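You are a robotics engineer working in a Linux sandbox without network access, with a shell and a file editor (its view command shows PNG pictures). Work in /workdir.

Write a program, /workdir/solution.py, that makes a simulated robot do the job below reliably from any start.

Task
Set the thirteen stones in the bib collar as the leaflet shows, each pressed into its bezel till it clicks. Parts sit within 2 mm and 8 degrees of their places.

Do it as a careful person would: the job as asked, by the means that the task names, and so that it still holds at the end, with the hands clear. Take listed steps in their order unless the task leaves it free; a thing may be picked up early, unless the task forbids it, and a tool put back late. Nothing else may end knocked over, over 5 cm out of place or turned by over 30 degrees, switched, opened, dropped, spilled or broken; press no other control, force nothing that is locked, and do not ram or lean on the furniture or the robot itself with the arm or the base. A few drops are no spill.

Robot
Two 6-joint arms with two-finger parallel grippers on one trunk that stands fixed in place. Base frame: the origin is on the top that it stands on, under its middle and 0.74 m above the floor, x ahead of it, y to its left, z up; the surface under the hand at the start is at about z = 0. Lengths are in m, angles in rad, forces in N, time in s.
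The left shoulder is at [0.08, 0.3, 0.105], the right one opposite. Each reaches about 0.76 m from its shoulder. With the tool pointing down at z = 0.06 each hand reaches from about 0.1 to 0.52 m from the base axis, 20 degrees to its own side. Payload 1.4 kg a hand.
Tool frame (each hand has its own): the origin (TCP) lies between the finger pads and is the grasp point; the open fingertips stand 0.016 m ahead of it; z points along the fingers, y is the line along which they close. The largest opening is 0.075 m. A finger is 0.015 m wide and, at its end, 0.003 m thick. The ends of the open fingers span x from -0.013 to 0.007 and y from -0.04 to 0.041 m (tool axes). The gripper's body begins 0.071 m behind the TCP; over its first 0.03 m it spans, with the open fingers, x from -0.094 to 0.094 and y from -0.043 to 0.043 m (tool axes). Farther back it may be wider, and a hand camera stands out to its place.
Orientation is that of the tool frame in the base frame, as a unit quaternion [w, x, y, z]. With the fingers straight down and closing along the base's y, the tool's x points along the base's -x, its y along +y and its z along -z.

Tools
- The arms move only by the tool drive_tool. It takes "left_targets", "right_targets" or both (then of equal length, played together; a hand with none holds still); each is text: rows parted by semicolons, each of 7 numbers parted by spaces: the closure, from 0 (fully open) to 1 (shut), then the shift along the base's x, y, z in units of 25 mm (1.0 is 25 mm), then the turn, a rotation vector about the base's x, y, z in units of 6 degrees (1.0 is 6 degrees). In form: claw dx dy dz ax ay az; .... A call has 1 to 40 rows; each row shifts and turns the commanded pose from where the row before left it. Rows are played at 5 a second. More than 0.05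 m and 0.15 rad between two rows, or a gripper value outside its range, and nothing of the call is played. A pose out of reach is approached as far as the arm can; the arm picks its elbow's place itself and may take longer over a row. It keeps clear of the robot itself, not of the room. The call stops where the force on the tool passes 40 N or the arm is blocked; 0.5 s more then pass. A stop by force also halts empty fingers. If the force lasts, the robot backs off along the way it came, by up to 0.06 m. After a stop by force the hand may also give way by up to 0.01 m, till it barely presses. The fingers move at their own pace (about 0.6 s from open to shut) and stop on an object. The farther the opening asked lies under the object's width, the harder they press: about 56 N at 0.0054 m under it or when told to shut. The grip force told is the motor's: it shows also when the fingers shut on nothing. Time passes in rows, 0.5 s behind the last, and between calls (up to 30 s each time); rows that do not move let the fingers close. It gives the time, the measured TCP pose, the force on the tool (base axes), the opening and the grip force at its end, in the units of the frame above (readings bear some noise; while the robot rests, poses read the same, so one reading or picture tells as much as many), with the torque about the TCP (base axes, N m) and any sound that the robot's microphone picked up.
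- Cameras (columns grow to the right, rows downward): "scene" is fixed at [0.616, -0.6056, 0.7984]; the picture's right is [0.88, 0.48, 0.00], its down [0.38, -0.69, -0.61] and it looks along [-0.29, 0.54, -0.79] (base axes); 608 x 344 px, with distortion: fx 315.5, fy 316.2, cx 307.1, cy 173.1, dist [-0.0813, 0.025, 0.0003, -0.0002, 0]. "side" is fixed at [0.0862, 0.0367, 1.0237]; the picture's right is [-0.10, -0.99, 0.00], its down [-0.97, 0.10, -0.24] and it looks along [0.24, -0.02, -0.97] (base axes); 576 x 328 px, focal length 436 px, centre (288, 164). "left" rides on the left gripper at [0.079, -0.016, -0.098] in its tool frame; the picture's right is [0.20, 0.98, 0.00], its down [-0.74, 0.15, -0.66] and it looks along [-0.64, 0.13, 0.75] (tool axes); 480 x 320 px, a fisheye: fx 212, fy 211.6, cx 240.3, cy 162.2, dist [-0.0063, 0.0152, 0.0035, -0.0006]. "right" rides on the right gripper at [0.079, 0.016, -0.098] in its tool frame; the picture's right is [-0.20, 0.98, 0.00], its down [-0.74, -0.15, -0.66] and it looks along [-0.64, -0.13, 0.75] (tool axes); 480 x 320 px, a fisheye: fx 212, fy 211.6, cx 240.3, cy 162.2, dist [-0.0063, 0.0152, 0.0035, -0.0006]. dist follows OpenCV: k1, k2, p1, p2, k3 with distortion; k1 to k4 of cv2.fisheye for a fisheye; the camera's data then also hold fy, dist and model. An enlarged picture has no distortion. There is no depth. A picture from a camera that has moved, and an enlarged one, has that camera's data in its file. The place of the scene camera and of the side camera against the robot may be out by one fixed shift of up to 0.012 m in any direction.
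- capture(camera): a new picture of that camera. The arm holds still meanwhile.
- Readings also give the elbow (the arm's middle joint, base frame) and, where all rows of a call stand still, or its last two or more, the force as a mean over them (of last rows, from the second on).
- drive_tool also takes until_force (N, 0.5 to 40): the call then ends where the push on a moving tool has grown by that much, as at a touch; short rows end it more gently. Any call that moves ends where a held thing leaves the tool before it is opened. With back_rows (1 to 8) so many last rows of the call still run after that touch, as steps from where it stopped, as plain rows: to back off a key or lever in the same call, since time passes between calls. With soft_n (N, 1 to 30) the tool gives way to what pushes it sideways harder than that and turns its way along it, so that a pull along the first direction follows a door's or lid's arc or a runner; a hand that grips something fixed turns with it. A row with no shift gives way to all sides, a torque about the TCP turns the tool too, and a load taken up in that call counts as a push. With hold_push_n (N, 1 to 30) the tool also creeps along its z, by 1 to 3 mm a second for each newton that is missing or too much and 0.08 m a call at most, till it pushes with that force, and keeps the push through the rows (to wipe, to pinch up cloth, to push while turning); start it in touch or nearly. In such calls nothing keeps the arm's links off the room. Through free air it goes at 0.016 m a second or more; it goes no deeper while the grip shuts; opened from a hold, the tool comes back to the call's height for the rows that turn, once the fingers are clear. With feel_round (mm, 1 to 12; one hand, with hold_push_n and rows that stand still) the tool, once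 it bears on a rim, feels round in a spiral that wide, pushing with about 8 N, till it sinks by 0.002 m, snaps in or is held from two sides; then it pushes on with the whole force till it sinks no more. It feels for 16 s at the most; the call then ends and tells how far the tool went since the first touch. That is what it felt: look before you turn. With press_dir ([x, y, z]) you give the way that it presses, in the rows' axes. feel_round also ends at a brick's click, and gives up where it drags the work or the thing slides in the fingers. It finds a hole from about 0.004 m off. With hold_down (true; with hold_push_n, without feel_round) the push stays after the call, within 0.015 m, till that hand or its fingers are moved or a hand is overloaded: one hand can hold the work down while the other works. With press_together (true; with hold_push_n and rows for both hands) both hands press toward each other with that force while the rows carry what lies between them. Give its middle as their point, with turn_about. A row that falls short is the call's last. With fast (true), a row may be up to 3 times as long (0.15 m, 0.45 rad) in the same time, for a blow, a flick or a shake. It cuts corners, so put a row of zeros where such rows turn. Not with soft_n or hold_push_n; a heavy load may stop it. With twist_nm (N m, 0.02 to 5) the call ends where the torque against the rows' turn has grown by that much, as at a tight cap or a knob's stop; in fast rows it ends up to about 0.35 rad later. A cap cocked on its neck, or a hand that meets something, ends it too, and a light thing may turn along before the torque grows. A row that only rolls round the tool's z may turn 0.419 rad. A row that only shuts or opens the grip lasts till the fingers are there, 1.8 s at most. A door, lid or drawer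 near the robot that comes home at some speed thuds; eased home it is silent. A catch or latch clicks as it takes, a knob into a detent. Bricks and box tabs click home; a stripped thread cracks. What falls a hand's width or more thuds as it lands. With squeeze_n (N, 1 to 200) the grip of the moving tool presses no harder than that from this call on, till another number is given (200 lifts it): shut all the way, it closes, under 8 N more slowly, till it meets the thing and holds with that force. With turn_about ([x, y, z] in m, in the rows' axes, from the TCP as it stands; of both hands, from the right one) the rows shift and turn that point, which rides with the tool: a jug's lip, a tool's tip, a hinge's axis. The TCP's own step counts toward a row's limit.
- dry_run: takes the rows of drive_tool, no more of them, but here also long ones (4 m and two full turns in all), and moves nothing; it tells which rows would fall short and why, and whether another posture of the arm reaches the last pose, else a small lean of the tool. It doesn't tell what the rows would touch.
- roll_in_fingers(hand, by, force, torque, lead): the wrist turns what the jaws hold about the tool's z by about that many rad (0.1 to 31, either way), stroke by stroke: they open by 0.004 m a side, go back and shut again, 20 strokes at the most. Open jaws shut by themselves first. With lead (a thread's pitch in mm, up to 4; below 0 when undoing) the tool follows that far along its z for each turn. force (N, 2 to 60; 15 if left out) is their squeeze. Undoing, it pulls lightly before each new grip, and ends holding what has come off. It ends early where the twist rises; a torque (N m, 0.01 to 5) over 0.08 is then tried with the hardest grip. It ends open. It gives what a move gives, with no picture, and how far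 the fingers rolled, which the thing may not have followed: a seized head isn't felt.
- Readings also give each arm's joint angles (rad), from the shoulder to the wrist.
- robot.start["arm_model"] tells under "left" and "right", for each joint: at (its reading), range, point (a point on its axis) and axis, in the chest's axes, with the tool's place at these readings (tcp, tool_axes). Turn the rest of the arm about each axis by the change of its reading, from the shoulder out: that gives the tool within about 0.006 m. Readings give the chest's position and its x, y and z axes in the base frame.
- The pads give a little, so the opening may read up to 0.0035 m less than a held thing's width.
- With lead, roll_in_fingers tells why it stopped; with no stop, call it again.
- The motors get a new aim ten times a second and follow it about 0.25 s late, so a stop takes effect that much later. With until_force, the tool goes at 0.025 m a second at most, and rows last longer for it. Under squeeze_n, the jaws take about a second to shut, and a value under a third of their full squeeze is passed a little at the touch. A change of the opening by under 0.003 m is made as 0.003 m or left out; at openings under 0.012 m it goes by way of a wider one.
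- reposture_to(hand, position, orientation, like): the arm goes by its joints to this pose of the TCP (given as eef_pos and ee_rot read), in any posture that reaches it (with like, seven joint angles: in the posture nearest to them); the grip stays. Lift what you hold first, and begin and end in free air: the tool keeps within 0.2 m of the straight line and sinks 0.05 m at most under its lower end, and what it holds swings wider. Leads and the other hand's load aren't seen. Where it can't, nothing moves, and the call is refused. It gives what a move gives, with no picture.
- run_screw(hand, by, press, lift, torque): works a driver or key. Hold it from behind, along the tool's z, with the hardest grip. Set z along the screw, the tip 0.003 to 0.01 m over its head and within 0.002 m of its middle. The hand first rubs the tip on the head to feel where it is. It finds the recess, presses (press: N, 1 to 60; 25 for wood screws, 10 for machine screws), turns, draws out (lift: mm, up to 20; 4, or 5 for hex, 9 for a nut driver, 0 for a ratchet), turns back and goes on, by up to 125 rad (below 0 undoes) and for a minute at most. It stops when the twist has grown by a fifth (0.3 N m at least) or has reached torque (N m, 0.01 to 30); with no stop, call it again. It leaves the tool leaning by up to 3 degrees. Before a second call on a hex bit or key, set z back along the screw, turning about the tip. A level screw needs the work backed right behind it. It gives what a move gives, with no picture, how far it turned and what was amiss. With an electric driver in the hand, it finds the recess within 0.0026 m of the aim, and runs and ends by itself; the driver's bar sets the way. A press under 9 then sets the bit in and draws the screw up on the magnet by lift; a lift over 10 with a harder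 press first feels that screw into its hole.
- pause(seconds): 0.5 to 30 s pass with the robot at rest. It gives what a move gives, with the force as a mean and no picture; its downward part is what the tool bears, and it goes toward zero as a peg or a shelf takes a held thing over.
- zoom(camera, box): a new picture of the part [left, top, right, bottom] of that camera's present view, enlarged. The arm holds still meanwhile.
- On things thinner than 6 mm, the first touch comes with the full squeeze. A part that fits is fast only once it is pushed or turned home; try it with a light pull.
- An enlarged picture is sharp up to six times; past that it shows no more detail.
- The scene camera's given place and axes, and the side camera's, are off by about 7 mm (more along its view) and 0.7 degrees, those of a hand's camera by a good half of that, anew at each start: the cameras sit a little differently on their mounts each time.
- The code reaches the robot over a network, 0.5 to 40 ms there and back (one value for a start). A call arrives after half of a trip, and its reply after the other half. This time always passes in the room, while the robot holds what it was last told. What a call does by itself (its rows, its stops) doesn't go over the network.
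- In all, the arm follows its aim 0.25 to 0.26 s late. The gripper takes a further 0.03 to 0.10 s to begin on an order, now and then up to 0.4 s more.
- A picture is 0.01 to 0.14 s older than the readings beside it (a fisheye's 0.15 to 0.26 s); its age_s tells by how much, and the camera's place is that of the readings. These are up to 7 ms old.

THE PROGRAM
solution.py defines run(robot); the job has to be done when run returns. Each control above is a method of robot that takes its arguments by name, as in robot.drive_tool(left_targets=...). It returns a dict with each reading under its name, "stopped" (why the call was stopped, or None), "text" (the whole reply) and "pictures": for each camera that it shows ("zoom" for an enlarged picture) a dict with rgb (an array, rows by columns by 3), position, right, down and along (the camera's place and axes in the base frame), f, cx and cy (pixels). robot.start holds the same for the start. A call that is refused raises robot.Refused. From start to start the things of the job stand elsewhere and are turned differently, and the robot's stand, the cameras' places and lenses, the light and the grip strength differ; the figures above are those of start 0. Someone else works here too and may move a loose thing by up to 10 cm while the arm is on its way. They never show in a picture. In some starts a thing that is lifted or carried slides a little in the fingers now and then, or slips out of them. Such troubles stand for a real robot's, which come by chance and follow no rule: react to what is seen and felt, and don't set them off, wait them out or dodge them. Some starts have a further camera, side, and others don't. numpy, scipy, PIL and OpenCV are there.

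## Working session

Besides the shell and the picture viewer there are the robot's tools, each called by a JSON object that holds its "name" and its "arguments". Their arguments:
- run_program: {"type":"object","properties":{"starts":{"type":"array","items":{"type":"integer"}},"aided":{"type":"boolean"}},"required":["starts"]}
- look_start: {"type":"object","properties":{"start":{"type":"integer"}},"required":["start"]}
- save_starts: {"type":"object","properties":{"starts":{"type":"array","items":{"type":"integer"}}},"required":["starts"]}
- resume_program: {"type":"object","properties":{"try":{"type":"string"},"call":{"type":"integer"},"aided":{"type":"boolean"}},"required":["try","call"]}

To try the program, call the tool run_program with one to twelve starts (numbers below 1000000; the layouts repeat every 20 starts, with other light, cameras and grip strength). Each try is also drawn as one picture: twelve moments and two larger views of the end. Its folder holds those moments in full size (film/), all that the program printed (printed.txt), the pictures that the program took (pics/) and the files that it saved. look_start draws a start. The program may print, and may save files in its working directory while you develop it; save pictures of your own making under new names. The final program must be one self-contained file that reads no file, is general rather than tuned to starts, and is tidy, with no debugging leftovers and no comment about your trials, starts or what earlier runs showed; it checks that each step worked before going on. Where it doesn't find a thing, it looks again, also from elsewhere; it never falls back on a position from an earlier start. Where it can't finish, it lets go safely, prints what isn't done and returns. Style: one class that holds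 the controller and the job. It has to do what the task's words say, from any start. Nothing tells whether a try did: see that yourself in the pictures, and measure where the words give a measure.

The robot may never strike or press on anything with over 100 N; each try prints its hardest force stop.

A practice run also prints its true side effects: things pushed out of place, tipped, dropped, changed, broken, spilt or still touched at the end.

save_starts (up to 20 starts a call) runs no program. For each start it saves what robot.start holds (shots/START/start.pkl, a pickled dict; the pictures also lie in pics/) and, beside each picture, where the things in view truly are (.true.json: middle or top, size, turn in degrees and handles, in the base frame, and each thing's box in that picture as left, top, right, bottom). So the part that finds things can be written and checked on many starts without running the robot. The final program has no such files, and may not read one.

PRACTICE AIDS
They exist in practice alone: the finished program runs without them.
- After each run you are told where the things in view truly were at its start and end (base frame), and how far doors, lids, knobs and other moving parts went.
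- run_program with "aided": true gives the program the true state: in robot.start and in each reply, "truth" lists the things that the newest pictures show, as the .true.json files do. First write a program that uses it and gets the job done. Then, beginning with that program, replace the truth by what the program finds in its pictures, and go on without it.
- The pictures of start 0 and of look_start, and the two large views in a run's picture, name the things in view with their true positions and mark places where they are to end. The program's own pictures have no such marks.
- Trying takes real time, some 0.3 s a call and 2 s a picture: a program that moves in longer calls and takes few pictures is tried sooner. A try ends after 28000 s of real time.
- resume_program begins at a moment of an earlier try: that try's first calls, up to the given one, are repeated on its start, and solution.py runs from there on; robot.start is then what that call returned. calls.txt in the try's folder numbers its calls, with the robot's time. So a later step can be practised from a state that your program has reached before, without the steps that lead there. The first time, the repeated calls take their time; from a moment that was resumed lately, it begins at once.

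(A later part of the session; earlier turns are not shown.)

```bash
cd /workdir && cat src/60_motion.py
```

```text
# ---------------------------------------------------------------- the controller and the job

class Setback(Exception):
    """A step did not work out; the job goes on from a fresh look."""


class StoneSetter:
    def __init__(self, robot):
        self.robot = robot
        self.arms = [new_arm(robot.start, side) for side in ("left", "right")]
        self.collar = self.board = self.last_seen = None
        self.loose = []
        self.filled = set()
        self.snaps = 0
        self.collar_lost = False
        self.note(robot.start)

    def listen(self, reply):
        self.snaps += "snap" in str(reply.get("heard"))
        return reply

    def note(self, reply):
        self.listen(reply)
        for arm in self.arms:
            arm.reading = nudged(read_pose(reply, arm.side), -arm.bias)
            arm.joints = joints_read(arm, arm.reading, np.array(reply[arm.side + "_joint angles"])[arm.used])
            arm.width = reply[arm.side + "_width"]

    def tool(self, arm):
        return tool_pose(arm, arm.joints)

    # ------------------------------------------------------------ what is in the way

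    def floor(self, points, margin=0.0):
        """The height of table, board, collar or leaflet under the points, each taken as wider by a margin."""
        if self.board is None:
            return np.full(points.shape[:-1], 0.03)
        x, y = np.moveaxis((points - pos_of(self.board)) @ self.board[:3, :2], -1, 0)
        board = MAT_Z * ((np.abs(x) < BOARD[0] + margin) & (np.abs(y) < BOARD[1] + margin))
        leaflet = np.clip((x + margin - LEAFLET_FOOT) * LEAFLET_SLOPE, 0, LEAFLET_TOP)
        behind = leaflet * (np.abs(y) < LEAFLET_REACH) + (x > BACK_WALL)
        x, y = np.moveaxis((points - pos_of(self.collar)) @ self.collar[:3, :2], -1, 0)
        bib = (x < margin - 0.008) & (np.abs(y) < 0.093 + margin) & (0.665 * np.abs(y) - 0.747 * x < 0.135 + margin)
        ring = np.hypot(x, y) - NECK_RADIUS
        collar = BEZEL_Z * ((bib | (ring < 4 * MM + margin)) & (ring > -4 * MM - margin))
        return np.maximum(np.maximum(board, collar), behind)

    def ground(self, points, margin, ignored=None):
        """The same with the stones."""
        heights = self.floor(points, margin)
        stones = [(s, 4 * MM) for s in self.loose if s is not ignored and s.score > SURE]
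        for stone, doubt in stones + [(self.seated(b), 0) for b in BEZELS if b.number in self.filled]:
            x, y, z = pos_of(stone.pose)
            near = (points[..., 0] - x)**2 + (points[..., 1] - y)**2 < (RADII[stone.shape] + doubt + margin)**2
            heights = np.maximum(heights, near * (z + rest_height(stone.shape, stone.pose)))
        return heights

    def seated(self, b):
        return Record(shape=b.shape, pose=self.collar @ pose(pos=np.r_[b.at, SEATED_Z]))

    def clearance(self, tools, points, margin, ignored=None):
        """How far these points of the hand stay above everything at the tool poses."""
        points = placed(tools, points)
        return (points[..., 2] - self.ground(points, margin, ignored)).min(-1)

    def headroom(self, tools):
        return self.clearance(tools, hand_corners(FULL_OPENING), 8 * MM)

    def hidden(self, arm, tools, stone):
        """Where something stands between the hand's camera and the lower part of a stone."""
        low = pos_of(stone.pose) - 2 * MM * UP
        rays = unit(pos_of(tools @ arm.mount) - low)
        points = low + rays[:, None] * np.arange(0.01, 0.1, 0.004)[:, None]
        return (points[..., 2] < self.ground(points, 0, stone)).any(-1)

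    # ------------------------------------------------------------ moving

    def rows(self, arm, path, openings):
        """Rows of drive_tool along a path of joint angles, and the command after each."""
        rows, commands = [], [arm.command]
        for goal, opening in zip(chain(arm, path)[0], np.broadcast_to(openings, len(path))):
            step = gap(commands[-1], goal)
            count = int(max(norm(step[:3]) / 0.048, norm(step[3:]) / 0.145)) + 1
            step /= count
            for _ in range(count):
                commands.append(nudged(commands[-1], step[:3], step[3:]))
                numbers = np.r_[1 - opening / FULL_OPENING, step[:3] / 0.025, step[3:] / (6 * DEG)]
                rows.append(" ".join("%.5f" % n for n in numbers))
        return rows, commands[1:]

    def drive(self, arm, path, openings=None):
        """Command a path of joint angles."""
        openings = arm.opening if openings is None else openings
        rows, commands = self.rows(arm, path, openings)
        arm.opening, arm.aim = np.ravel(openings)[-1], path[-1]
        for first in range(0, len(rows), 40):
            reply = self.robot.drive_tool(**{arm.side + "_targets": ";".join(rows[first:first + 40])})
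            self.note(reply)
            short = re.search(r"as far as the arm can: row (\d+)", reply["text"])
            if reply["stopped"] or short:
                arm.command = arm.reading if reply["stopped"] else commands[first + int(short[1]) - 1]
                arm.in_step = False
                raise Setback(reply["stopped"] or "the %s arm fell short" % arm.side)
        arm.command = commands[-1]
        if arm.held and arm.width < EMPTY_WIDTH:
            raise Setback("the %s stone slipped out" % arm.held.stone.colour)

    def take_up_command(self, arm):
        """Make the command that the robot holds a known one again, in free air."""
        goal = nudged(arm.reading, 0.01 * UP)
        x, y, z, w = Rotation.from_matrix(rot_of(goal)).as_quat()
        self.note(self.robot.reposture_to(hand=arm.side, position=pos_of(goal).tolist(), orientation=[w, x, y, z]))
        arm.command, arm.in_step = goal, True

    def line(self, arm, joints, goal, pace=12 * MM):
        """Joint angles along an eased straight line to a tool pose."""
        start = tool_pose(arm, joints)
        step = gap(start, goal)
        shares = eased(int(max(norm(step[:3]) / pace, norm(step[3:]) / 0.1)) + 2)[:, None]
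        return joints_for(arm, nudged(start, shares * step[:3], shares * step[3:]), np.tile(joints, (len(shares), 1)))[0]

    def route(self, arm, start, goal):
        """Joint angles up from one posture, across above everything, and down to another."""
        ends = np.array([start, goal])
        tools = tool_pose(arm, ends)
        enough = min(0.025, self.headroom(tools).min() - 3 * MM)
        for rise in np.arange(0, 0.2, 0.025):
            lifts = np.clip(tools[:, 2, 3].min() + rise - tools[:, 2, 3], 0, None)
            tops = joints_for(arm, nudged(tools, np.outer(lifts, UP)), ends)[0] if rise else ends
            across = tool_pose(arm, np.linspace(*tops, 24))
            short = norm(pos_of(across[0] - across[-1])) < 0.02
            if self.headroom(across).min() > (enough if short else 0.025):
                break
        corners = [start, *tops, goal] if rise else ends
        legs = []
        for a, b in zip(corners, corners[1:]):
            steps = gap(*np.split(tool_pose(arm, np.linspace(a, b, 9)[np.r_[0:8, 1:9]]), 2))
            count = max(norm(steps[:, :3], axis=1).sum() / 0.033, norm(steps[:, 3:], axis=1).sum() / 0.1)
            if count > 0.02:
                legs.append(a + np.outer(eased(int(count) + 2), b - a))
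        return np.vstack(legs + [goal])

    def follow(self, arm, path, openings=None):
        """Drive a path, leading each joint by its friction so that it comes to rest where the path ends."""
        lead, leads = np.zeros(6), []
        for step in np.diff(np.vstack([arm.joints, path]), axis=0):
            lead = np.clip(lead + step / (0.12 * DEG), -1, 1)
            leads.append(lead)
        commands = path + SAG + DEAD_BAND * leads
        if np.ndim(openings):
            openings = np.r_[openings, openings[-1]]
        self.drive(arm, np.vstack([commands, commands[-1]]), openings)

    def glide(self, arm, goal, opening=None):
        self.follow(arm, self.line(arm, arm.joints, goal), opening)

    def settle(self, arm, goal, tolerance=0.6 * MM):
        """Glide to a pose, then take out what the joints' friction has left."""
        if norm(pos_of(goal - self.tool(arm))) > 3 * MM:
            self.glide(arm, goal)
        for _ in range(3):
            miss = gap(self.tool(arm), goal)
            if norm(miss[:3]) < tolerance and norm(miss[3:]) < 1.0 * DEG:
                return
            step = joints_for(arm, goal, arm.joints)[0] - arm.joints
            ways, lag = np.sign(step) * (np.abs(step) > 0.02 * DEG), arm.aim - arm.joints - SAG
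            lead = np.where(ways, ways * np.clip(ways * lag, 0.8 * DEAD_BAND, 2 * DEAD_BAND), lag)
            self.drive(arm, arm.aim + np.outer([0.5, 1, 1], step + lead - lag))

    def touch_down(self, arm, expected):
        """Lower the hand till it sinks no more; gives how far above the expected pose that is."""
        heights, path = [], arm.joints[None]
        for depth in np.arange(1, 17, 3) * MM:
            path = self.line(arm, path[-1], nudged(expected, -depth * UP))
            self.drive(arm, path[[*range(len(path)), -1]] + SAG + DEAD_BAND * np.sign(path[-1] - path[0]))
            heights.append(self.tool(arm)[2, 3] - expected[2, 3])
            if heights[-1] + depth > 4.5 * MM or (len(heights) > 1 and heights[-2] - heights[-1] < 1.2 * MM):
                return heights[-1] + 0.1 * (heights[-1] + depth)
        raise Setback("the %s hand found nothing under it" % arm.side)

    def press(self, arm, goal):
        """Go down to a pose and press there, harder and harder, till it snaps; says whether it did."""
        snaps, path = self.snaps, self.line(arm, arm.joints, goal, 2.5 * MM)
        ways = np.sign(path[-1] - path[0]) * (np.abs(path[-1] - path[0]) > 0.03 * DEG)
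        path = path + SAG + np.where(ways, DEAD_BAND * ways, (arm.aim - arm.joints - SAG).clip(-DEAD_BAND, DEAD_BAND))
        per_newton = -chain(arm, path[-1])[1][2] / STIFFNESS
        lead_in, rest = path, path[-1]
        for low, high in ((0, 16), (16, 22), (22, 28)):
            ramp = rest + np.outer(np.linspace(low, high, 2 + (high - low) // 3)[1:], per_newton)
            ramp = np.clip(np.vstack([ramp, ramp[-1]]), arm.limits[:, 0] + DEG, arm.limits[:, 1] - DEG)
            try:
                self.drive(arm, np.vstack([lead_in, ramp]))
            except Setback:
                break
            if self.snaps > snaps:
                break
            lead_in = ramp[:0]
        return self.snaps > snaps

    def withdraw(self, arm, opening=None, height=HOVER):
        """Stop pressing, open the fingers if an opening is given, and rise."""
        if opening is not None:
            arm.held = None
            self.drive(arm, np.tile(arm.joints + SAG, (6, 1)), [arm.opening] * 3 + [opening] * 3)
        self.glide(arm, nudged(self.tool(arm), height * UP))

    def travel(self, arm, goal, opening=None):
        self.make_room(arm)
        self.follow(arm, self.route(arm, arm.joints, goal), opening)

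    def park(self, arm):
        rest = upright_posture(arm, -12 * DEG, 0.21, 0.16)
        if norm(arm.joints - rest) > 0.15:
            self.follow(arm, self.route(arm, arm.joints, rest))

    def make_room(self, arm):
        for other in self.arms:
            if other is not arm:
                self.park(other)

    def passable(self, arm, postures):
        """Ask the robot whether the arm can go through these postures without meeting itself."""
        self.make_room(arm)
        path = np.vstack([self.route(arm, a, b) for a, b in zip([arm.joints, *postures], postures)])
        path = path[np.unique(np.linspace(0, len(path) - 1, 40).astype(int))]
        commands = chain(arm, path + SAG)[0]
        steps = gap(np.concatenate([arm.command[None], commands[:-1]]), commands) / np.repeat([0.025, 6 * DEG], 3)
        rows = ";".join(" ".join("%.4f" % n for n in (0.5, *step)) for step in steps)
        return "fall short" not in self.robot.dry_run(**{arm.side + "_targets": rows})["text"]

    def cheapest(self, arm, sequences, costs):
        """The number of the cheapest sequence of postures that the robot accepts, or None."""
        costs = np.array(costs, float)
        for _ in range(min(6, np.isfinite(costs).sum())):
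            best = costs.argmin()
            if self.passable(arm, sequences[best]):
                return best
            costs += 10 * np.exp(-(norm(sequences[:, -1] - sequences[best, -1], axis=1) / 0.6)**2)
        return None

    def go_to_best(self, arm, postures, costs, opening):
        best = self.cheapest(arm, postures[:, None], costs)
        if best is not None:
            self.travel(arm, postures[best], opening)
        return best is not None
```

```bash
cd /workdir && cat src/80_job.py src/90_run.py
```

```text
    # ------------------------------------------------------------ handling a stone

    def track(self, arm, stone, height_slack, reach):
        """Bring a lying stone's pose up to date from where the hand is now."""
        lean = 0.002 if abs(stone.pose[2, 2]) > 0.999 else 0.03
        slack = np.diag([4 * MM, 4 * MM, height_slack, lean, lean, 0.06])
        found, support = track_stone(self.close_look(arm, stone), stone.shape, stone.pose, slack, reach)
        if support < 0.45:
            raise Setback("the %s stone is not where it was" % stone.colour)
        stone.pose = found

    def pick(self, grasp):
        arm, stone, opening = grasp.arm, grasp.stone, grasp.width + 2 * PLAY
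        height = stone.pose[2, 3]
        self.travel(arm, grasp.postures[0], opening)
        self.track(arm, stone, 1.5 * MM, 12 * MM)
        self.settle(arm, nudged(stone.pose @ inv(grasp.hold), 0.6 * HOVER * UP), 1.5 * MM)
        arm.shunned.append(grasp.postures[1])
        if grasp.level:
            stone.pose[2, 3] = height
            raised = self.touch_down(arm, nudged(stone.pose @ inv(grasp.hold), -grasp.room * UP))
            if raised > 6 * MM:
                raise Setback("the %s fingers came down on something" % arm.side)
            stone.pose[2, 3] += raised
        self.glide(arm, stone.pose @ inv(grasp.hold))
        self.track(arm, stone, 0.15 * MM if grasp.level else 1.5 * MM, 6 * MM)
        self.settle(arm, stone.pose @ inv(grasp.hold))
        offset = pos_of(inv(self.tool(arm)) @ stone.pose - grasp.hold)
        self.drive(arm, np.tile(arm.aim, (5, 1)), np.linspace(opening, 0, 6)[1:])
        if not -4.5 * MM < arm.width - grasp.width < 2 * MM:
            raise Setback("the %s fingers did not get the %s stone" % (arm.side, stone.colour))
        arm.shunned.pop()
        grasp.hold, arm.held = nudged(grasp.hold, offset * [1, 0, 1]), grasp
        self.loose = [s for s in self.loose if s is not stone]
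        self.withdraw(arm)

    def fetch(self, b, tiles):
        """Find a stone for a bezel and take it; gives the arm that holds it."""
        if not self.sure_stones(b.colour):
            self.search(tiles, 5, lambda: self.sure_stones(b.colour))
        stones = self.sure_stones(b.colour) or [s for s in self.loose if s.colour == b.colour and s.score - s.doubt > 0.3]
        if not stones:
            raise Setback("no %s stone is in sight" % b.colour)
        stone = max(stones, key=lambda s: min(s.score, 1.55) - s.doubt + 0.05 * pos_of(inv(self.collar) @ s.pose)[1])
        arm = self.inspect(stone, b)
        for _ in range(8):
            grasp = self.best_grasp(stone, b, arm)
            if self.passable(grasp.arm, grasp.postures):
                self.pick(grasp)
                return grasp.arm
            grasp.arm.shunned.append(grasp.postures[1])
        raise Setback("the robot is in its own way at the %s stone" % b.colour)

    def check_hold(self, arm):
        """See how the stone sits in the fingers now."""
        grasp, tool = arm.held, self.tool(arm)
        stone = grasp.stone
        stone.pose = tool @ grasp.hold
        spin = 0.1 if stone.shape in ("oval", "drop") else 0.005
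        slack = np.kron(np.eye(2), rot_of(tool)) @ np.diag([2 * MM, 0.4 * MM, 0.5 * MM, 0.005, 0.01, spin])
        found, support = track_stone(self.close_look(arm, stone), stone.shape, stone.pose, slack, 3 * MM)
        if support > 0.4:
            grasp.hold = inv(self.tool(arm)) @ found

    def sight_collar(self, arm):
        """Where the collar lies as this arm has it now."""
        target = 0.5 * (placed(self.collar, BIB_MIDDLE[None])[0] + pos_of(self.tool(arm)) * LEVEL + BEZEL_Z * UP)
        view = self.look(arm, target, 0.075)
        if arm.held:
            view = without(view, [placed(self.tool(arm) @ arm.held.hold, 1.15 * BODIES[arm.held.stone.shape])])
        for rough, slack in ((False, (4 * MM, 0.02)), (True, (0.03, 0.07))):
            camera = self.camera_over_collar(view, np.repeat(slack, 3), rough)
            if camera is not None:
                seen = view.pose @ inv(camera)
                flat = turn_about("z", yaw_of(seen))
                self.collar = pose(flat, (placed(seen, BIB_MIDDLE[None])[0] - flat @ BIB_MIDDLE) * LEVEL)
                return seen
        self.collar_lost = True
        raise Setback("the bezels do not show as expected")

    def seat(self, arm, b, spin):
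        """Bring the held stone over its bezel by sight and press it in."""
        grasp, in_collar = arm.held, pose(pos=np.r_[b.at, SEATED_Z]) @ spin
        for attempt in range(2):
            self.check_hold(arm)
            goal = self.sight_collar(arm) @ in_collar @ inv(grasp.hold)
            if attempt and norm(pos_of(goal - self.tool(arm))) < 4 * MM:
                return self.leave_set(arm, b, nudged(goal, (SEATED_Z - (goal @ grasp.hold)[2, 3]) * UP))
            if norm(pos_of(goal - self.tool(arm))[:2]) > 6 * MM:
                self.glide(arm, nudged(goal, HOVER * UP))
            self.glide(arm, nudged(goal, 7 * MM * UP))
            goal = self.sight_collar(arm) @ in_collar @ inv(grasp.hold)
            self.settle(arm, nudged(goal, 6 * MM * UP), 0.5 * MM)
            if self.press(arm, goal):
                return self.leave_set(arm, b)
            if not attempt:
                self.withdraw(arm, height=12 * MM)
        self.withdraw(arm, grasp.width + 5 * MM)
        stone = self.add_stone(b.colour, pos_of(goal @ grasp.hold), 2.0)
        self.press_on_top(arm, b, stone)

    def leave_set(self, arm, b, lowered=None):
        if lowered is not None:
            self.glide(arm, lowered)
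        self.filled.add(b.number)
        self.withdraw(arm, arm.held.width + 5 * MM)

    def press_on_top(self, arm, b, stone):
        """Press a stone that lies in its bezel home with the shut fingertips."""
        self.glide(arm, self.tool(arm), 0.0)
        top = placed(self.sight_collar(arm), np.r_[b.at, SEATED_Z + STONE_HEIGHT / 2][None])[0]
        rot = rot_of(self.tool(arm))
        goal = pose(rot, top - rot @ [0.5 * MM, 0, TIP_Z])
        self.settle(arm, nudged(goal, 7 * MM * UP))
        if self.press(arm, goal):
            self.filled.add(b.number)
            self.loose = [s for s in self.loose if s is not stone]
        self.withdraw(arm)

    def put_down(self, arm, goal):
        grasp = arm.held
        self.scan(arm, pos_of(goal @ grasp.hold), 0.04)
        if self.ground(pos_of(goal @ grasp.hold), 0.012) > MAT_Z:
            raise Setback("another stone lies on the chosen spot")
        self.touch_down(arm, goal)
        place = pos_of(self.tool(arm) @ grasp.hold)
        self.add_stone(grasp.stone.colour, place, 2.0)
        self.withdraw(arm, grasp.width + 2 * PLAY)

    def deliver(self, arm, b):
        """Set the held stone if this grip allows it, or else put it down in a better way."""
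        for seating in ((True, False) if arm.held.seating else (False,)):
            postures, costs, ends = (self.seatings if seating else self.releases)(arm.held, b)
            best = self.cheapest(arm, postures, costs)
            if best is not None:
                self.travel(arm, postures[best, 0])
                return self.seat(arm, b, ends[best]) if seating else self.put_down(arm, ends[best])
        self.put_down(arm, nudged(self.tool(arm), -HOVER * UP))

    # ------------------------------------------------------------ the job

    def recover(self):
        """After a setback: account for a stone that fell, and get the hands up and under control."""
        for arm in self.arms:
            if arm.held and arm.width < EMPTY_WIDTH:
                self.last_seen = pos_of(self.tool(arm) @ arm.held.hold) * LEVEL + (MAT_Z + STONE_HEIGHT / 2) * UP
                self.add_stone(arm.held.stone.colour, self.last_seen, 1.6)
                arm.held = None
            if not arm.in_step or self.headroom(self.tool(arm)) < 3 * MM:
                self.withdraw(arm, None if arm.held else min(arm.width + 6 * MM, FULL_OPENING))
            if not arm.in_step:
                self.take_up_command(arm)
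        if self.collar_lost:
            self.collar_lost = False
            self.find_collar()

    def fill(self, b):
        tiles, around = None, None
        for arm in self.arms:
            arm.shunned = []
        for _ in range(30):
            if around is not self.last_seen and not (tiles and self.searched_for_nothing(b)):
                tiles, around = self.tiles(self.last_seen), self.last_seen
            try:
                self.recover()
                self.deliver(next((arm for arm in self.arms if arm.held), None) or self.fetch(b, tiles), b)
            except (Setback, self.robot.Refused) as setback:
                print("trying again:", setback)
            if b.number in self.filled:
                return

    def searched_for_nothing(self, b):
        return False

    def run(self):
        try:
            self.prepare()
            self.survey()
            for step in LEAFLET_STEPS:
                for b in sorted(step, key=lambda b: -b.at[1]):
                    self.fill(b)
                if any(b.number not in self.filled for b in step):
                    break
        except (Setback, self.robot.Refused) as setback:
            print("giving up:", setback)
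        self.recover()
        for arm in self.arms:
            self.park(arm)
        missing = ["%s %s" % (b.colour, b.shape) for b in BEZELS if b.number not in self.filled]
        print("not set: " + ", ".join(missing) if missing else "all thirteen stones clicked home")


def run(robot):
    StoneSetter(robot).run()
```

```bash
cd /workdir && cat src/30_pics.py src/40_collar.py
```

```text
# ---------------------------------------------------------------- pictures

def as_view(picture):
    axes = np.array([picture["right"], picture["down"], picture["along"]]).T
    return Record(rgb=np.asarray(picture["rgb"], np.float32), model=picture.get("model"),
                  pose=pose(Rotation.from_matrix(axes).as_matrix(), picture["position"]),
                  focal=np.array([picture["f"], picture.get("fy", picture["f"])], float),
                  centre=np.array([picture["cx"], picture["cy"]], float),
                  dist=np.array(picture.get("dist", np.zeros(4)), float))


def posed(view, camera):
    return Record(**{**vars(view), "pose": camera})


def project(view, points):
    local = (points - pos_of(view.pose)) @ rot_of(view.pose)
    k = view.dist
    if view.model == "fisheye":
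        off = np.hypot(local[..., :1], local[..., 1:2]) + 1e-12
        t = np.arctan2(off, local[..., 2:])
        flat = local[..., :2] / off * t * (1 + k[0] * t**2 + k[1] * t**4 + k[2] * t**6 + k[3] * t**8)
    else:
        flat = local[..., :2] / np.maximum(local[..., 2:], 1e-4)
        if view.model:
            r2 = np.minimum((flat**2).sum(-1, keepdims=True), 4.0)
            flat = flat * (1 + k[0] * r2 + k[1] * r2**2)
    return flat * view.focal + view.centre


def sample(image, pixels):
    """Image values at pixel places; NaN outside the picture."""
    at = np.clip(pixels, -1e4, 1e4).astype(np.float32)
    return cv2.remap(image, at[..., 0], at[..., 1], cv2.INTER_LINEAR, borderValue=(np.nan,) * 4)


def blurred(image, sigma):
    return cv2.GaussianBlur(image, (0, 0), sigma)


def blueness(rgb):
    return np.log((rgb[..., 2] + 8) / (rgb[..., 0] + 8))


def chroma(rgb):
    red, green, blue = np.moveaxis(np.log(rgb + 8), -1, 0)
    return np.stack([(red - blue) / 2**0.5, (2 * green - red - blue) / 6**0.5], -1)


def hull_mask(shape, outlines):
    """One over the convex hull of each set of pixels, zero elsewhere."""
    mask = np.zeros(shape[:2], np.uint8)
    for pixels in outlines:
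        hull = cv2.convexHull(np.round(16 * np.clip(pixels, -1e4, 1e4)).astype(np.int32))
        cv2.fillConvexPoly(mask, hull, 255, cv2.LINE_AA, 4)
    return mask.astype(np.float32) / 255


def without(view, solids):
    """The view with NaN where these convex solids hide it."""
    hidden = hull_mask(view.rgb.shape, [project(view, points) for points in solids]) > 0
    return Record(**{**vars(view), "rgb": np.where(hidden[..., None], np.float32(np.nan), view.rgb)})


def peak_offsets(scores, places, heights):
    """Where in each row the score is best, refined on the heights, and the height there."""
    k = np.clip(scores.argmax(1), 1, len(places) - 2)
    rows = np.arange(len(scores))
    a, b, c = heights[rows, k - 1], heights[rows, k], heights[rows, k + 1]
    shift = np.clip(0.5 * (a - c) / np.minimum(a - 2 * b + c, -1e-6), -1, 1)
    return places[k] + shift * (places[1] - places[0]), b


def best_match(scores):
    """Row and column, between whole cells, of the highest score."""
    i, j = np.unravel_index(scores.argmax(), scores.shape)
    lines = scores[None, :, j], scores[None, i]
    return np.array([peak_offsets(line, np.arange(line.size), line)[0][0] for line in lines])


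def plane_grid(x_range, y_range, cell, z):
    xs, ys = np.arange(*x_range, cell), np.arange(*y_range, cell)
    return np.stack([*np.meshgrid(xs, ys, indexing="ij"), np.full((len(xs), len(ys)), z)], -1)


def painted(grid, polygons):
    """A mask over a plane grid, from (polygon, value) pairs."""
    cell = grid[1, 0, 0] - grid[0, 0, 0]
    mask = np.zeros(grid.shape[:2], np.uint8)
    for polygon, value in polygons:
        corners = np.round((polygon - grid[0, 0, :2])[:, ::-1] / cell * 16).astype(np.int32)
        cv2.fillPoly(mask, [corners], 255 * value, cv2.LINE_AA, 4)
    return mask.astype(np.float32) / 255


def plane_blueness(view, grid):
    plane = sample(blueness(blurred(view.rgb, 0.7)), project(view, grid))
    seen = np.isfinite(plane)
    if seen.sum() < 100:
        return np.zeros_like(plane)
    return np.clip(np.where(seen, plane - np.median(plane[seen]), 0), -0.5, 0.9).astype(np.float32)


def finger_cover(opening):
    """Convex solids, in the tool frame, that cover the fingers and the gripper's body with some margin."""
    stem = np.array([(x, y, z) for z, t, xs in ((-7, 6.2, (7, -26)), (-44, 24, (9, -100)), (-70, 30, (9, -100)))
                     for x in xs for y in (0, t)])
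    margin = 0.7 * MM * np.transpose(combinations([-1, 1], [-1, 1], [-1, 1]))
    parts = [(part[:, None] + margin).reshape(-1, 3) for part in (finger(-7), MM * stem)]
    body = MM * np.transpose(combinations([-105, 15], [-60, 60], [-62, -75]))
    return [solid for part in parts for solid in both_fingers(part, opening)] + [body]


def fit_fingertips(views, opening):
    """The camera's pose on the tool, from the open fingertips before several backgrounds; None if they don't show."""
    view, rgbs = views[0], np.array([blurred(v.rgb, 0.7) for v in views])
    darkness = np.percentile(blueness(rgbs) - np.log(rgbs[..., 0] + 30), 30, axis=0).astype(np.float32)
    tips = np.vstack(both_fingers(MM * np.array([[6, 1.3, 16]]), opening))
    for reach in (45, 8, 4):
        drawn = hull_mask(darkness.shape, [project(view, f) for f in both_fingers(finger(-7), opening)])
        found = project(view, tips)
        for tip in found:
            u, v = np.round(tip).astype(int)
            wide = 2 * reach + 41
            scores = cv2.matchTemplate(cv2.getRectSubPix(darkness, (wide, wide), (int(u), int(v + 10))),
                                       blurred(cv2.getRectSubPix(drawn, (41, 41), (int(u), int(v + 10))), 1.0),
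                                       cv2.TM_CCOEFF_NORMED)
            if scores.max() < 0.75:
                return None
            tip += best_match(scores)[::-1] - reach
        fit = least_squares(lambda x: (project(posed(view, nudged(view.pose, x)), tips) - found).ravel(),
                            np.zeros(3), x_scale=MM)
        view = posed(view, nudged(view.pose, fit.x))
    return view.pose if np.abs(fit.fun).max() < 4 else None


# ---------------------------------------------------------------- seeing the collar

def collar_pattern(grid, yaw=0.0):
    rot = turn_about("z", yaw)[:2, :2]
    return painted(grid, [(BIB @ rot.T, 1)] + [(b.rim @ rot.T, 0) for b in BEZELS])


def search_collar(view):
    """How well, and at what pose, the collar matches best anywhere before the robot."""
    cell = 3 * MM
    grid = plane_grid((-0.05, 0.85), (-0.6, 0.6), cell, BEZEL_Z)
    plane = plane_blueness(view, grid)
    patch = plane_grid((-0.12, 0.12), (-0.12, 0.12), cell, 0)
    blank = cv2.blur(plane**2, patch.shape[:2], anchor=(0, 0)) < 0.005
    best = (-1.0, None)
    for yaw in np.arange(-180, 180, 5) * DEG:
        rot = turn_about("z", yaw)
        middle = rot @ BIB_MIDDLE
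        scores = cv2.matchTemplate(plane, blurred(collar_pattern(patch + middle, yaw), 0.7), cv2.TM_CCOEFF_NORMED)
        scores[blank[:len(scores), :scores.shape[1]]] = 0
        i, j = np.unravel_index(scores.argmax(), scores.shape)
        if scores[i, j] > best[0]:
            best = (scores[i, j], pose(rot, (grid[i, j] - patch[0, 0] - middle) * LEVEL))
    return best


def shifted_view(view, x):
    return posed(view, nudged(view.pose, x[:3], x[3:]))


def rough_collar_fit(view, slack):
    """Correct a camera pose (collar frame) that is out by up to some centimetres."""
    cell, pad, half, near = 1 * MM, 45, 18, 9
    grid = plane_grid((-0.235, 0.055), (-0.155, 0.155), cell, BEZEL_Z)
    plane = plane_blueness(view, grid)
    pattern = blurred(collar_pattern(grid), 1.0)
    scores = cv2.matchTemplate(plane, pattern[pad:-pad, pad:-pad], cv2.TM_CCOEFF_NORMED)
    shift = np.round(best_match(scores)).astype(int) - pad
    start = np.r_[-shift * cell, 0, 0, 0, 0]
    places, pixels = [], []
    for b in BEZELS:
        i, j = np.round((b.at - grid[0, 0, :2]) / cell).astype(int)
        u, v = i + shift[0] - near, j + shift[1] - near
        window = plane[max(u - half, 0):u + half + 2 * near + 1, max(v - half, 0):v + half + 2 * near + 1]
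        if window.shape != (2 * (half + near) + 1,) * 2:
            continue
        scores = cv2.matchTemplate(window, pattern[i - half:i + half + 1, j - half:j + half + 1], cv2.TM_CCOEFF_NORMED)
        if scores.max() > 0.55:
            places.append(grid[i, j])
            pixels.append(project(view, grid[u, v] + np.r_[best_match(scores) * cell, 0]))
    if len(places) < 3:
        return shifted_view(view, start)
    places, pixels = np.array(places), np.array(pixels)
    scale = view.focal[0] * MM / norm(places - pos_of(view.pose), axis=1)[:, None]

    def misfit(x):
        miss = (project(shifted_view(view, x), places) - pixels) / scale
        return np.r_[(miss / (1 + miss**2)**0.25).ravel(), x / slack]
    return shifted_view(view, least_squares(misfit, start, x_scale=0.02).x)


def image_normals(view, points, normals):
    """Pixel places of points on a level outline, and the unit directions across it, outward."""
    pixels = project(view, points)
    ways = unit(project(view, points + 0.1 * MM * np.cross(UP, normals)) - pixels)
    across = np.c_[-ways[:, 1], ways[:, 0]]
    return pixels, across * np.sign(((project(view, points + 0.1 * MM * normals) - pixels) * across).sum(1))[:, None]


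def fine_collar_fit(view, expected, slack, filled):
    """Fit a camera pose (collar frame) to the bezels' rims; gives it and the share of rim points found."""
    points, normals = map(np.vstack, zip(*(along_outline(b.rim, 36) for b in BEZELS)))
    facing = (unit(pos_of(view.pose)[:2] - points) * normals).sum(1)
    usable = ~np.repeat([b.number in filled for b in BEZELS], 36) | (facing > 0.1)
    points, normals = lifted(points[usable], BEZEL_Z), lifted(normals[usable], 0)
    rgb = blurred(view.rgb, 0.7)
    cloth = sample(rgb, project(view, points + 3 * MM * normals)[None])[0]
    cloth = cloth[np.isfinite(cloth).all(1)]
    if len(cloth) < 30:
        return view.pose, 0.0
    ratio = np.percentile(cloth[:, :2].mean(1) / (cloth[:, 2] + 1), 35)
    gold = rgb[..., :2].mean(2) - ratio * rgb[..., 2]
    x, view = gap(expected, view.pose), posed(view, expected)
    for reach in (3.0, 1.5, 0.8, 0.5):
        now = shifted_view(view, x)
        pixels, across = image_normals(now, points, normals)
        per_mm = norm(project(now, points + MM * now.pose[:3, 0]) - pixels, axis=1)
        step = np.maximum(0.1 * per_mm, 0.5)
        span = int(np.clip(reach * np.median(per_mm / step), 3, 30))
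        places = np.arange(-span - 3, span + 10)
        profile = sample(gold, pixels[:, None] + (across * step[:, None])[:, None] * places[:, None])
        inside = np.isfinite(profile).all(1)
        profile = np.nan_to_num(profile)
        drop = np.maximum(profile[:, 1:-11] - profile[:, 5:-7], 0)
        beyond = np.maximum(profile[:, 8:-4], profile[:, 12:]).clip(0)
        score = drop / (drop + 30) - 0.8 * beyond / (beyond + 30)
        around = np.abs(np.arange(2 * span + 1) - score.argmax(1)[:, None]) <= 2
        offsets, _ = peak_offsets(np.where(around, drop, -1), places[3:-9], drop)
        good = inside & (score.max(1) > 0.15)
        if good.sum() < 25:
            return now.pose, 0.0
        targets = pixels + across * (offsets * step)[:, None]

        def misfit(y):
            miss = ((project(shifted_view(view, y), points[good]) - targets[good]) * across[good]).sum(1)
            miss = miss / (3 * reach * step[good])
            return np.r_[np.sign(miss) * np.sqrt(np.log1p(miss**2)), y / slack]
        result = least_squares(misfit, x, x_scale=0.02, max_nfev=12)
        x = result.x
    return shifted_view(view, x).pose, (np.abs(result.fun[:-6]) < 1.0).sum() / max(inside.sum(), 60)
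```

```bash
cd /workdir && cat src/45_stone.py src/50_grasp.py
```

```text
# ---------------------------------------------------------------- seeing a stone

CLOSE_CELL = 0.15 * MM
CLOSE_SIZE = 384
VIEW_SLACK = 1 * MM
HEIGHT_SLACK = 3 * MM
SURE = 1.25
EDGE_WAYS = circle(np.arange(24) * 15 * DEG)


def close_up(view, target, colour):
    """A view straight at the target at a fixed scale, with a map of the stone's edges for each direction."""
    ahead = target - pos_of(view.pose)
    right = unit(np.cross(view.pose[:3, 1], ahead))
    rot = np.c_[right, np.cross(unit(ahead), right), unit(ahead)]
    across = (np.arange(CLOSE_SIZE) - CLOSE_SIZE / 2) * CLOSE_CELL
    rgb = sample(view.rgb, project(view, target + across[:, None] * rot[:, 0] + across[:, None, None] * rot[:, 1]))
    return Record(rgb=rgb, pose=pose(rot, pos_of(view.pose)), focal=np.full(2, norm(ahead) / CLOSE_CELL),
                  centre=np.full(2, CLOSE_SIZE / 2), model=None, dist=None, edges=edge_maps(rgb, colour))


def edge_maps(rgb, colour):
    """From 0 to 1: a sharp edge, or one with the stone's colour behind it. NaN where nothing is seen."""
    unseen = np.isnan(rgb[..., 0])
    hidden = cv2.dilate(unseen.astype(np.uint8), np.ones((5, 5), np.uint8)) > 0
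    filler = blurred(np.nan_to_num(rgb), 3) / (blurred(np.float32(~unseen), 3)[..., None] + 1e-4)
    rgb = np.where(unseen[..., None], filler, rgb)
    light = np.log(rgb.mean(2) + 15)
    tint = chroma(rgb) @ np.float32(unit(COLOURS[colour] - BACKGROUND))
    sharp_worth, tint_worth, tint_floor = (1.0, 0.6, 0.005) if colour == "white" else (0.6, 1.0, 0.025)
    cells = np.stack(np.meshgrid(*[np.arange(-10, 11)] * 2), -1)
    maps = []
    for way in EDGE_WAYS:
        out, along = cells @ way, cells @ [-way[1], way[0]]
        kernels = [out * np.exp(-0.5 * (out / width)**2 - 0.5 * (along / 3.5)**2) for width in (0.9, 1.3, 2.4)]
        fine, middle, broad = (kernel / (kernel * out).sum() for kernel in kernels)
        across = np.uint8((np.abs(out) < 4.5) & (np.abs(along) < 0.7))

        def ridge(slope, floor):
            return slope**2 / (slope**2 + floor**2) * (slope / (cv2.dilate(slope, across) + 1e-9))**4
        sharp = np.abs(cv2.filter2D(light, -1, fine - broad))
        grain = np.median(np.r_[sharp[::4, ::4][~hidden[::4, ::4]], 0.0])
        maps.append(np.maximum(sharp_worth * ridge(sharp, 3 * grain + 0.001),
                               tint_worth * ridge(cv2.filter2D(tint, -1, -middle).clip(0), tint_floor)))
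    return np.where(hidden, np.nan, maps).astype(np.float32)


def stone_edges(view, shape, stone, count):
    """Pixels along a stone's outline and its foot's rim, if that shows; their normals and their places in space."""
    corners = placed(stone, BODIES[shape])
    marks = np.c_[project(view, corners), corners]
    parts = [(marks, count)]
    if unit(pos_of(view.pose) - pos_of(stone)) @ stone[:3, 2] < -0.3:
        parts.append((marks[:len(OUTLINES[shape])], count // 2))
    found = [along_outline(part[cv2.convexHull(np.float32(part[:, :2]), returnPoints=False)[:, 0]], n) for part, n in parts]
    marks, normals = map(np.vstack, zip(*found))
    facing = np.round(np.arctan2(normals[:, 1], normals[:, 0]) / (15 * DEG)).astype(int) % len(EDGE_WAYS)
    return marks[:, :2], normals, facing, marks[:, 2:]


def edge_profiles(close, pixels, normals, facing, places):
    at = np.clip(pixels[:, None] + normals[:, None] * places[:, None], 0, CLOSE_SIZE - 1)
    at[..., 1] += CLOSE_SIZE * facing[:, None]
    return sample(close.edges.reshape(-1, CLOSE_SIZE), at)


def foot_roughness(close, shape, stone):
    """How unevenly lit the place of a stone's flat foot is; infinite where that can't be seen."""
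    inside = hull_mask(close.rgb.shape, [project(close, placed(stone, lifted(0.78 * OUTLINES[shape], -6 * MM)))]) > 0.5
    light = np.log(blurred(close.rgb.mean(2), 2) + 15)
    rows, columns = np.nonzero(inside & np.isfinite(light))
    if unit(pos_of(close.pose) - pos_of(stone)) @ stone[:3, 2] > -0.3 or len(rows) < 500:
        return np.inf
    slope, values = np.c_[rows, columns, np.ones(len(rows))], light[rows, columns]
    return np.std(values - slope @ np.linalg.lstsq(slope, values, rcond=None)[0])


def edge_support(closes, shape, stones):
    """How well the edges in sight bear out a stone's poses, one for each view."""
    scores = []
    for close, stone in zip(closes, stones):
        pixels, normals, facing, _ = stone_edges(close, shape, stone, 72)
        scores.append(edge_profiles(close, pixels, normals, facing, np.arange(-1.5, 2, 0.5)).max(1)[:72])
    scores = np.hstack(scores)
    return np.nansum(scores) / max(np.isfinite(scores).sum(), 20)


def refine_stone(closes, shape, stone, slack, reaches=(10, 6, 4, 3, 2.5)):
    """Fit a stone's pose to its edges, within a slack (6 x 6) of where it is expected.

    All views but the last may be out a little. Gives the pose as each view has it, and its support."""
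    expected, count = stone, len(closes)
    shifts = np.zeros((count, 3))
    for reach in reaches:
        size = 3 + 3 * count
        prior = np.eye(size) / VIEW_SLACK
        prior[:6, :6] = inv(slack)
        rows, wanted = [prior], [-prior @ np.r_[gap(expected, stone), shifts[:-1].ravel()]]
        for i, close in enumerate(closes):
            now = nudged(stone, shifts[i])
            pixels, normals, facing, points = stone_edges(close, shape, now, 72)
            places = np.arange(-reach - 1, reach + 1.1, 0.5)
            profiles = np.nan_to_num(edge_profiles(close, pixels, normals, facing, places))
            offsets, heights = peak_offsets(profiles * np.exp(-0.5 * (places / reach)**2), places, profiles)
            weights = heights / np.hypot(1, 2 * offsets / reach) / (0.2 * reach)
            rays = points - pos_of(close.pose)
            depths = rays @ close.pose[:3, 2]
            across = normals @ rot_of(close.pose)[:, :2].T
            across -= np.outer((across * rays).sum(1) / depths, close.pose[:3, 2])
            across *= (weights * close.focal[0] / depths)[:, None] / 3
            block = np.zeros((len(points), size + 3))
            block[:, :3], block[:, 3:6] = across, np.cross(points - pos_of(now), across)
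            block[:, 6 + 3 * i:9 + 3 * i] = across
            rows.append(block[:, :size])
            wanted.append(weights * offsets / 3)
        step = np.linalg.lstsq(np.vstack(rows), np.hstack(wanted), rcond=None)[0]
        stone = nudged(stone, step[:3], step[3:6])
        shifts[:-1] += step[6:].reshape(-1, 3)
    stones = nudged(stone, shifts)
    return stones, edge_support(closes, shape, stones)


def resting_turns(shape):
    """Orientations to try: face up and face down in fine steps, on a side or leaning in coarse ones."""
    full = 360 / SYMMETRY[shape]
    flat = combinations([0], [0, 180], np.arange(0, full, 15 if shape == "round" else 6))
    other = combinations(np.arange(0, 360, 18), [25, 48, 70, 90, 112, 135, 157], np.arange(0, full, 15))
    heading, tilt, spin = DEG * np.hstack([flat, other])
    return turn_about("z", heading) @ turn_about("y", tilt) @ turn_about("z", spin)


def search_outlines(close, shape, stones, reach=30):
    """For each pose, its outline's best match nearby in the view, and the ray to where that is."""
    maps = [blurred(cv2.dilate(m, np.ones((5, 5), np.uint8)), 2)[1::3, 1::3] for m in np.nan_to_num(close.edges, nan=0.25)]
    maps = np.pad(np.uint8(255 * np.array(maps)), [(0, 0), (reach, reach), (reach, reach)])
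    windows = np.lib.stride_tricks.sliding_window_view(maps, (2 * reach + 1,) * 2, (1, 2))
    scores, shifts = [], []
    for stone in stones:
        pixels, _, facing, _ = stone_edges(close, shape, stone, 40)
        cells = np.clip(pixels[:40] / 3, 0, CLOSE_SIZE // 3 - 1).astype(int)
        match = windows[facing[:40], cells[:, 1], cells[:, 0]].sum(0, dtype=np.uint16)
        scores.append(match.max() / (255 * 40))
        shifts.append(np.unravel_index(match.argmax(), match.shape)[::-1])
    moved = pos_of(stones) + 3 * CLOSE_CELL * (np.array(shifts) - reach) @ rot_of(close.pose)[:, :2].T
    return np.array(scores), unit(moved - pos_of(close.pose))


def fit_stone(closes, shape, place, floor, may_lean):
    """How well a stone that rests on a floor near a place explains the views, and its pose."""
    rots = resting_turns(shape)
    heights = floor + rest_height(shape, rots)
    stones = pose(rots, np.c_[np.tile(place[:2], (len(rots), 1)), heights])
    matches = [search_outlines(close, shape, stones) for close in closes]
    across = [np.eye(3) - rays[:, :, None] * rays[:, None] for _, rays in matches]
    pull = (VIEW_SLACK / HEIGHT_SLACK)**2 * np.outer(UP, UP)
    aims = sum(a @ pos_of(close.pose) for a, close in zip(across, closes)) + pos_of(stones) @ pull
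    middles = np.linalg.solve(sum(across) + pull, aims[..., None])[..., 0]
    misses = sum(norm((a @ (middles - pos_of(close.pose))[..., None])[..., 0], axis=1) for a, close in zip(across, closes))
    scores = np.mean([s for s, _ in matches], 0) - 0.05 * (misses / (4 * MM))**2
    flat = np.abs(rots[:, 2, 2]) > 0.999
    picks = [np.where(rots[:, 2, 2] * way > 0.999, scores, -9).argmax() for way in (1, -1)]
    for _ in range(5):
        picks.append(np.where(flat, -9, scores).argmax())
        scores[rots[:, :, 2] @ rots[picks[-1], :, 2] > 0.93] = -9
    fits = []
    for i in picks:
        lean = 0.002 if flat[i] else 0.15
        slack = np.diag([0.01, 0.01, HEIGHT_SLACK, lean, lean, 0.15])
        stones, worth = refine_stone(closes, shape, pose(rots[i], middles[i]), slack)
        roughness = min(foot_roughness(close, shape, stone) for close, stone in zip(closes, stones))
        if np.isfinite(roughness):
            worth += 0.08 * np.clip(np.log2(0.022 / roughness), -1, 1)
        if not flat[i]:
            worth -= 0.03 if may_lean or tilt_of(stones[-1]) > 80 * DEG else 0.1
        worth -= 0.01 * ((stones[-1, 2, 3] - rest_height(shape, stones[-1]) - floor) / HEIGHT_SLACK)**2
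        fits.append((worth, stones[-1]))
    return max(fits, key=lambda fit: fit[0])


def track_stone(close, shape, stone, slack, reach):
    """Find a stone again near a pose, within a slack (6 x 6) and a reach in the picture; gives pose and support."""
    ray = search_outlines(close, shape, stone[None], int(reach / (3 * CLOSE_CELL)))[1][0]
    lens, weights = pos_of(close.pose), inv(slack[:3, :3])
    depth = (weights @ ray) @ (weights @ (pos_of(stone) - lens)) / norm(weights @ ray)**2
    stones, support = refine_stone([close], shape, pose(rot_of(stone), lens + depth * ray), slack, (6, 4, 3, 2.5))
    return stones[0], support


def spot_stones(view, middle, radius):
    """Colour, place and score of patches of a stone's colour; they score over one if they stand out all round."""
    cell, ring = 1.5 * MM, 13
    span = np.array([-1, 1]) * (radius + ring * cell)
    grid = plane_grid(middle[0] + span, middle[1] + span, cell, MAT_Z)
    tint = blurred(chroma(sample(blurred(view.rgb, 1.5), project(view, grid))), 1.7)
    known = np.array(list(COLOURS.values()))
    lengths = norm(known - BACKGROUND, axis=1)
    likeness = np.nan_to_num(1 - norm(tint[..., None, :] - known, axis=-1) / np.maximum(lengths, 0.4), nan=-1)
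    kinds = likeness.argmax(-1)
    steps = np.round(ring * circle(np.arange(12) * np.pi / 6)).astype(int)
    lifts = np.array([((tint - np.roll(tint, step, (0, 1))) * unit(known - BACKGROUND)[kinds]).sum(-1) for step in steps])
    contrast = np.where(np.isfinite(lifts).sum(0) > 7, np.sort(lifts, axis=0)[1] / lengths[kinds], 0)
    scores = (likeness.max(-1) > 0.55) * (likeness.max(-1) + contrast.clip(0, 1))
    scores = blurred(np.float32(scores), 1.0)
    peaks = (scores > 0.55) & (scores == cv2.dilate(scores, np.ones((17, 17), np.uint8)))
    return [(list(COLOURS)[kinds[i, j]], grid[i, j], scores[i, j]) for i, j in np.argwhere(peaks[ring:-ring, ring:-ring]) + ring]


# ---------------------------------------------------------------- holding a stone

HOVER = 24 * MM
PLAY = 5 * MM
EMPTY_WIDTH = 6 * MM
SEATING_GRIP = 4.8 * MM
SEATING_TILTS = DEG * np.array([-6, 0, 6, 12])
TILTS = DEG * np.array([-28, -24, -18, -10, 0, 10, 20, 30, 38, 44, 50])

# Directions in which the fingers may close on a stone, in degrees, and how poor a hold each gives.
CLOSINGS = {
    "round": [(angle, 0) for angle in range(0, 180, 15)],
    "oval": [(90, 0), (0, 0.5)],
    "square": [(0, 0), (90, 0), (45, 0.6), (135, 0.6)],
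    "hexagon": [(angle, 0.6 * (angle % 60 > 0)) for angle in range(0, 180, 30)],
    "drop": [(90, 0), (75, 0.1), (105, 0.1), (62, 0.3), (118, 0.3), (0, 0.8)],
}


def pinches(shape, stone):
    """The level pinches of a stone: tool yaw, flaw, width, and the middle and top of what the pads touch."""
    if abs(stone[2, 2]) > 0.97:
        angles, flaws = np.transpose(CLOSINGS[shape])
        ways = lifted(circle(angles * DEG), 0) @ rot_of(stone).T
    else:
        skews = DEG * np.array([0, -15, 15, -35, 35])
        ways, flaws = turn_about("z", skews) @ np.cross(UP, stone[:3, 2]), 0.5 + 2 * np.abs(skews)
    corners = placed(stone, BODIES[shape])
    for way, flaw in zip(unit(np.vstack([ways, -ways]) * LEVEL), np.tile(flaws, 2)):
        along = corners @ way
        sides = corners[along > along.max() - 0.3 * MM], corners[along < along.min() + 0.3 * MM]
        middle = np.mean([side.mean(0) for side in sides], axis=0)
        top = np.r_[middle[:2], np.mean([side[:, 2].max() for side in sides])]
        yield Record(yaw=np.arctan2(-way[0], way[1]), flaw=flaw, width=np.ptp(along), middle=middle, top=top)


def bite(tools, pinch):
    """How far inside the pads' edges the stone is gripped."""
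    x, _, z = np.moveaxis(placed(inv(tools), np.linspace(pinch.middle, pinch.top, 5)), -1, 0)
    sideways = np.minimum(6 * MM - x, x + 5 * MM + 0.9 * (TIP_Z - z))
    return np.minimum(TIP_Z - z, 1.3 * sideways).max(-1)


def work_left(tilts):
    """What remains to be done about a stone that is let go at these tilts."""
    return np.interp(tilts / DEG, [0, 30, 45, 58, 76, 90, 103, 112, 180], [0, 0.6, 2.5, 7, 4.6, 4, 4.5, 9, 10])


def release_tilts(hold):
    """The tool's tilts at which to set a held stone down, best first, and what each leaves to do."""
    left = work_left(tilt_of(tool_rot(0.0, TILTS) @ rot_of(hold))) + 0.3 * np.abs(TILTS)
    order = left.argsort()[:3]
    return TILTS[order], left[order]
```

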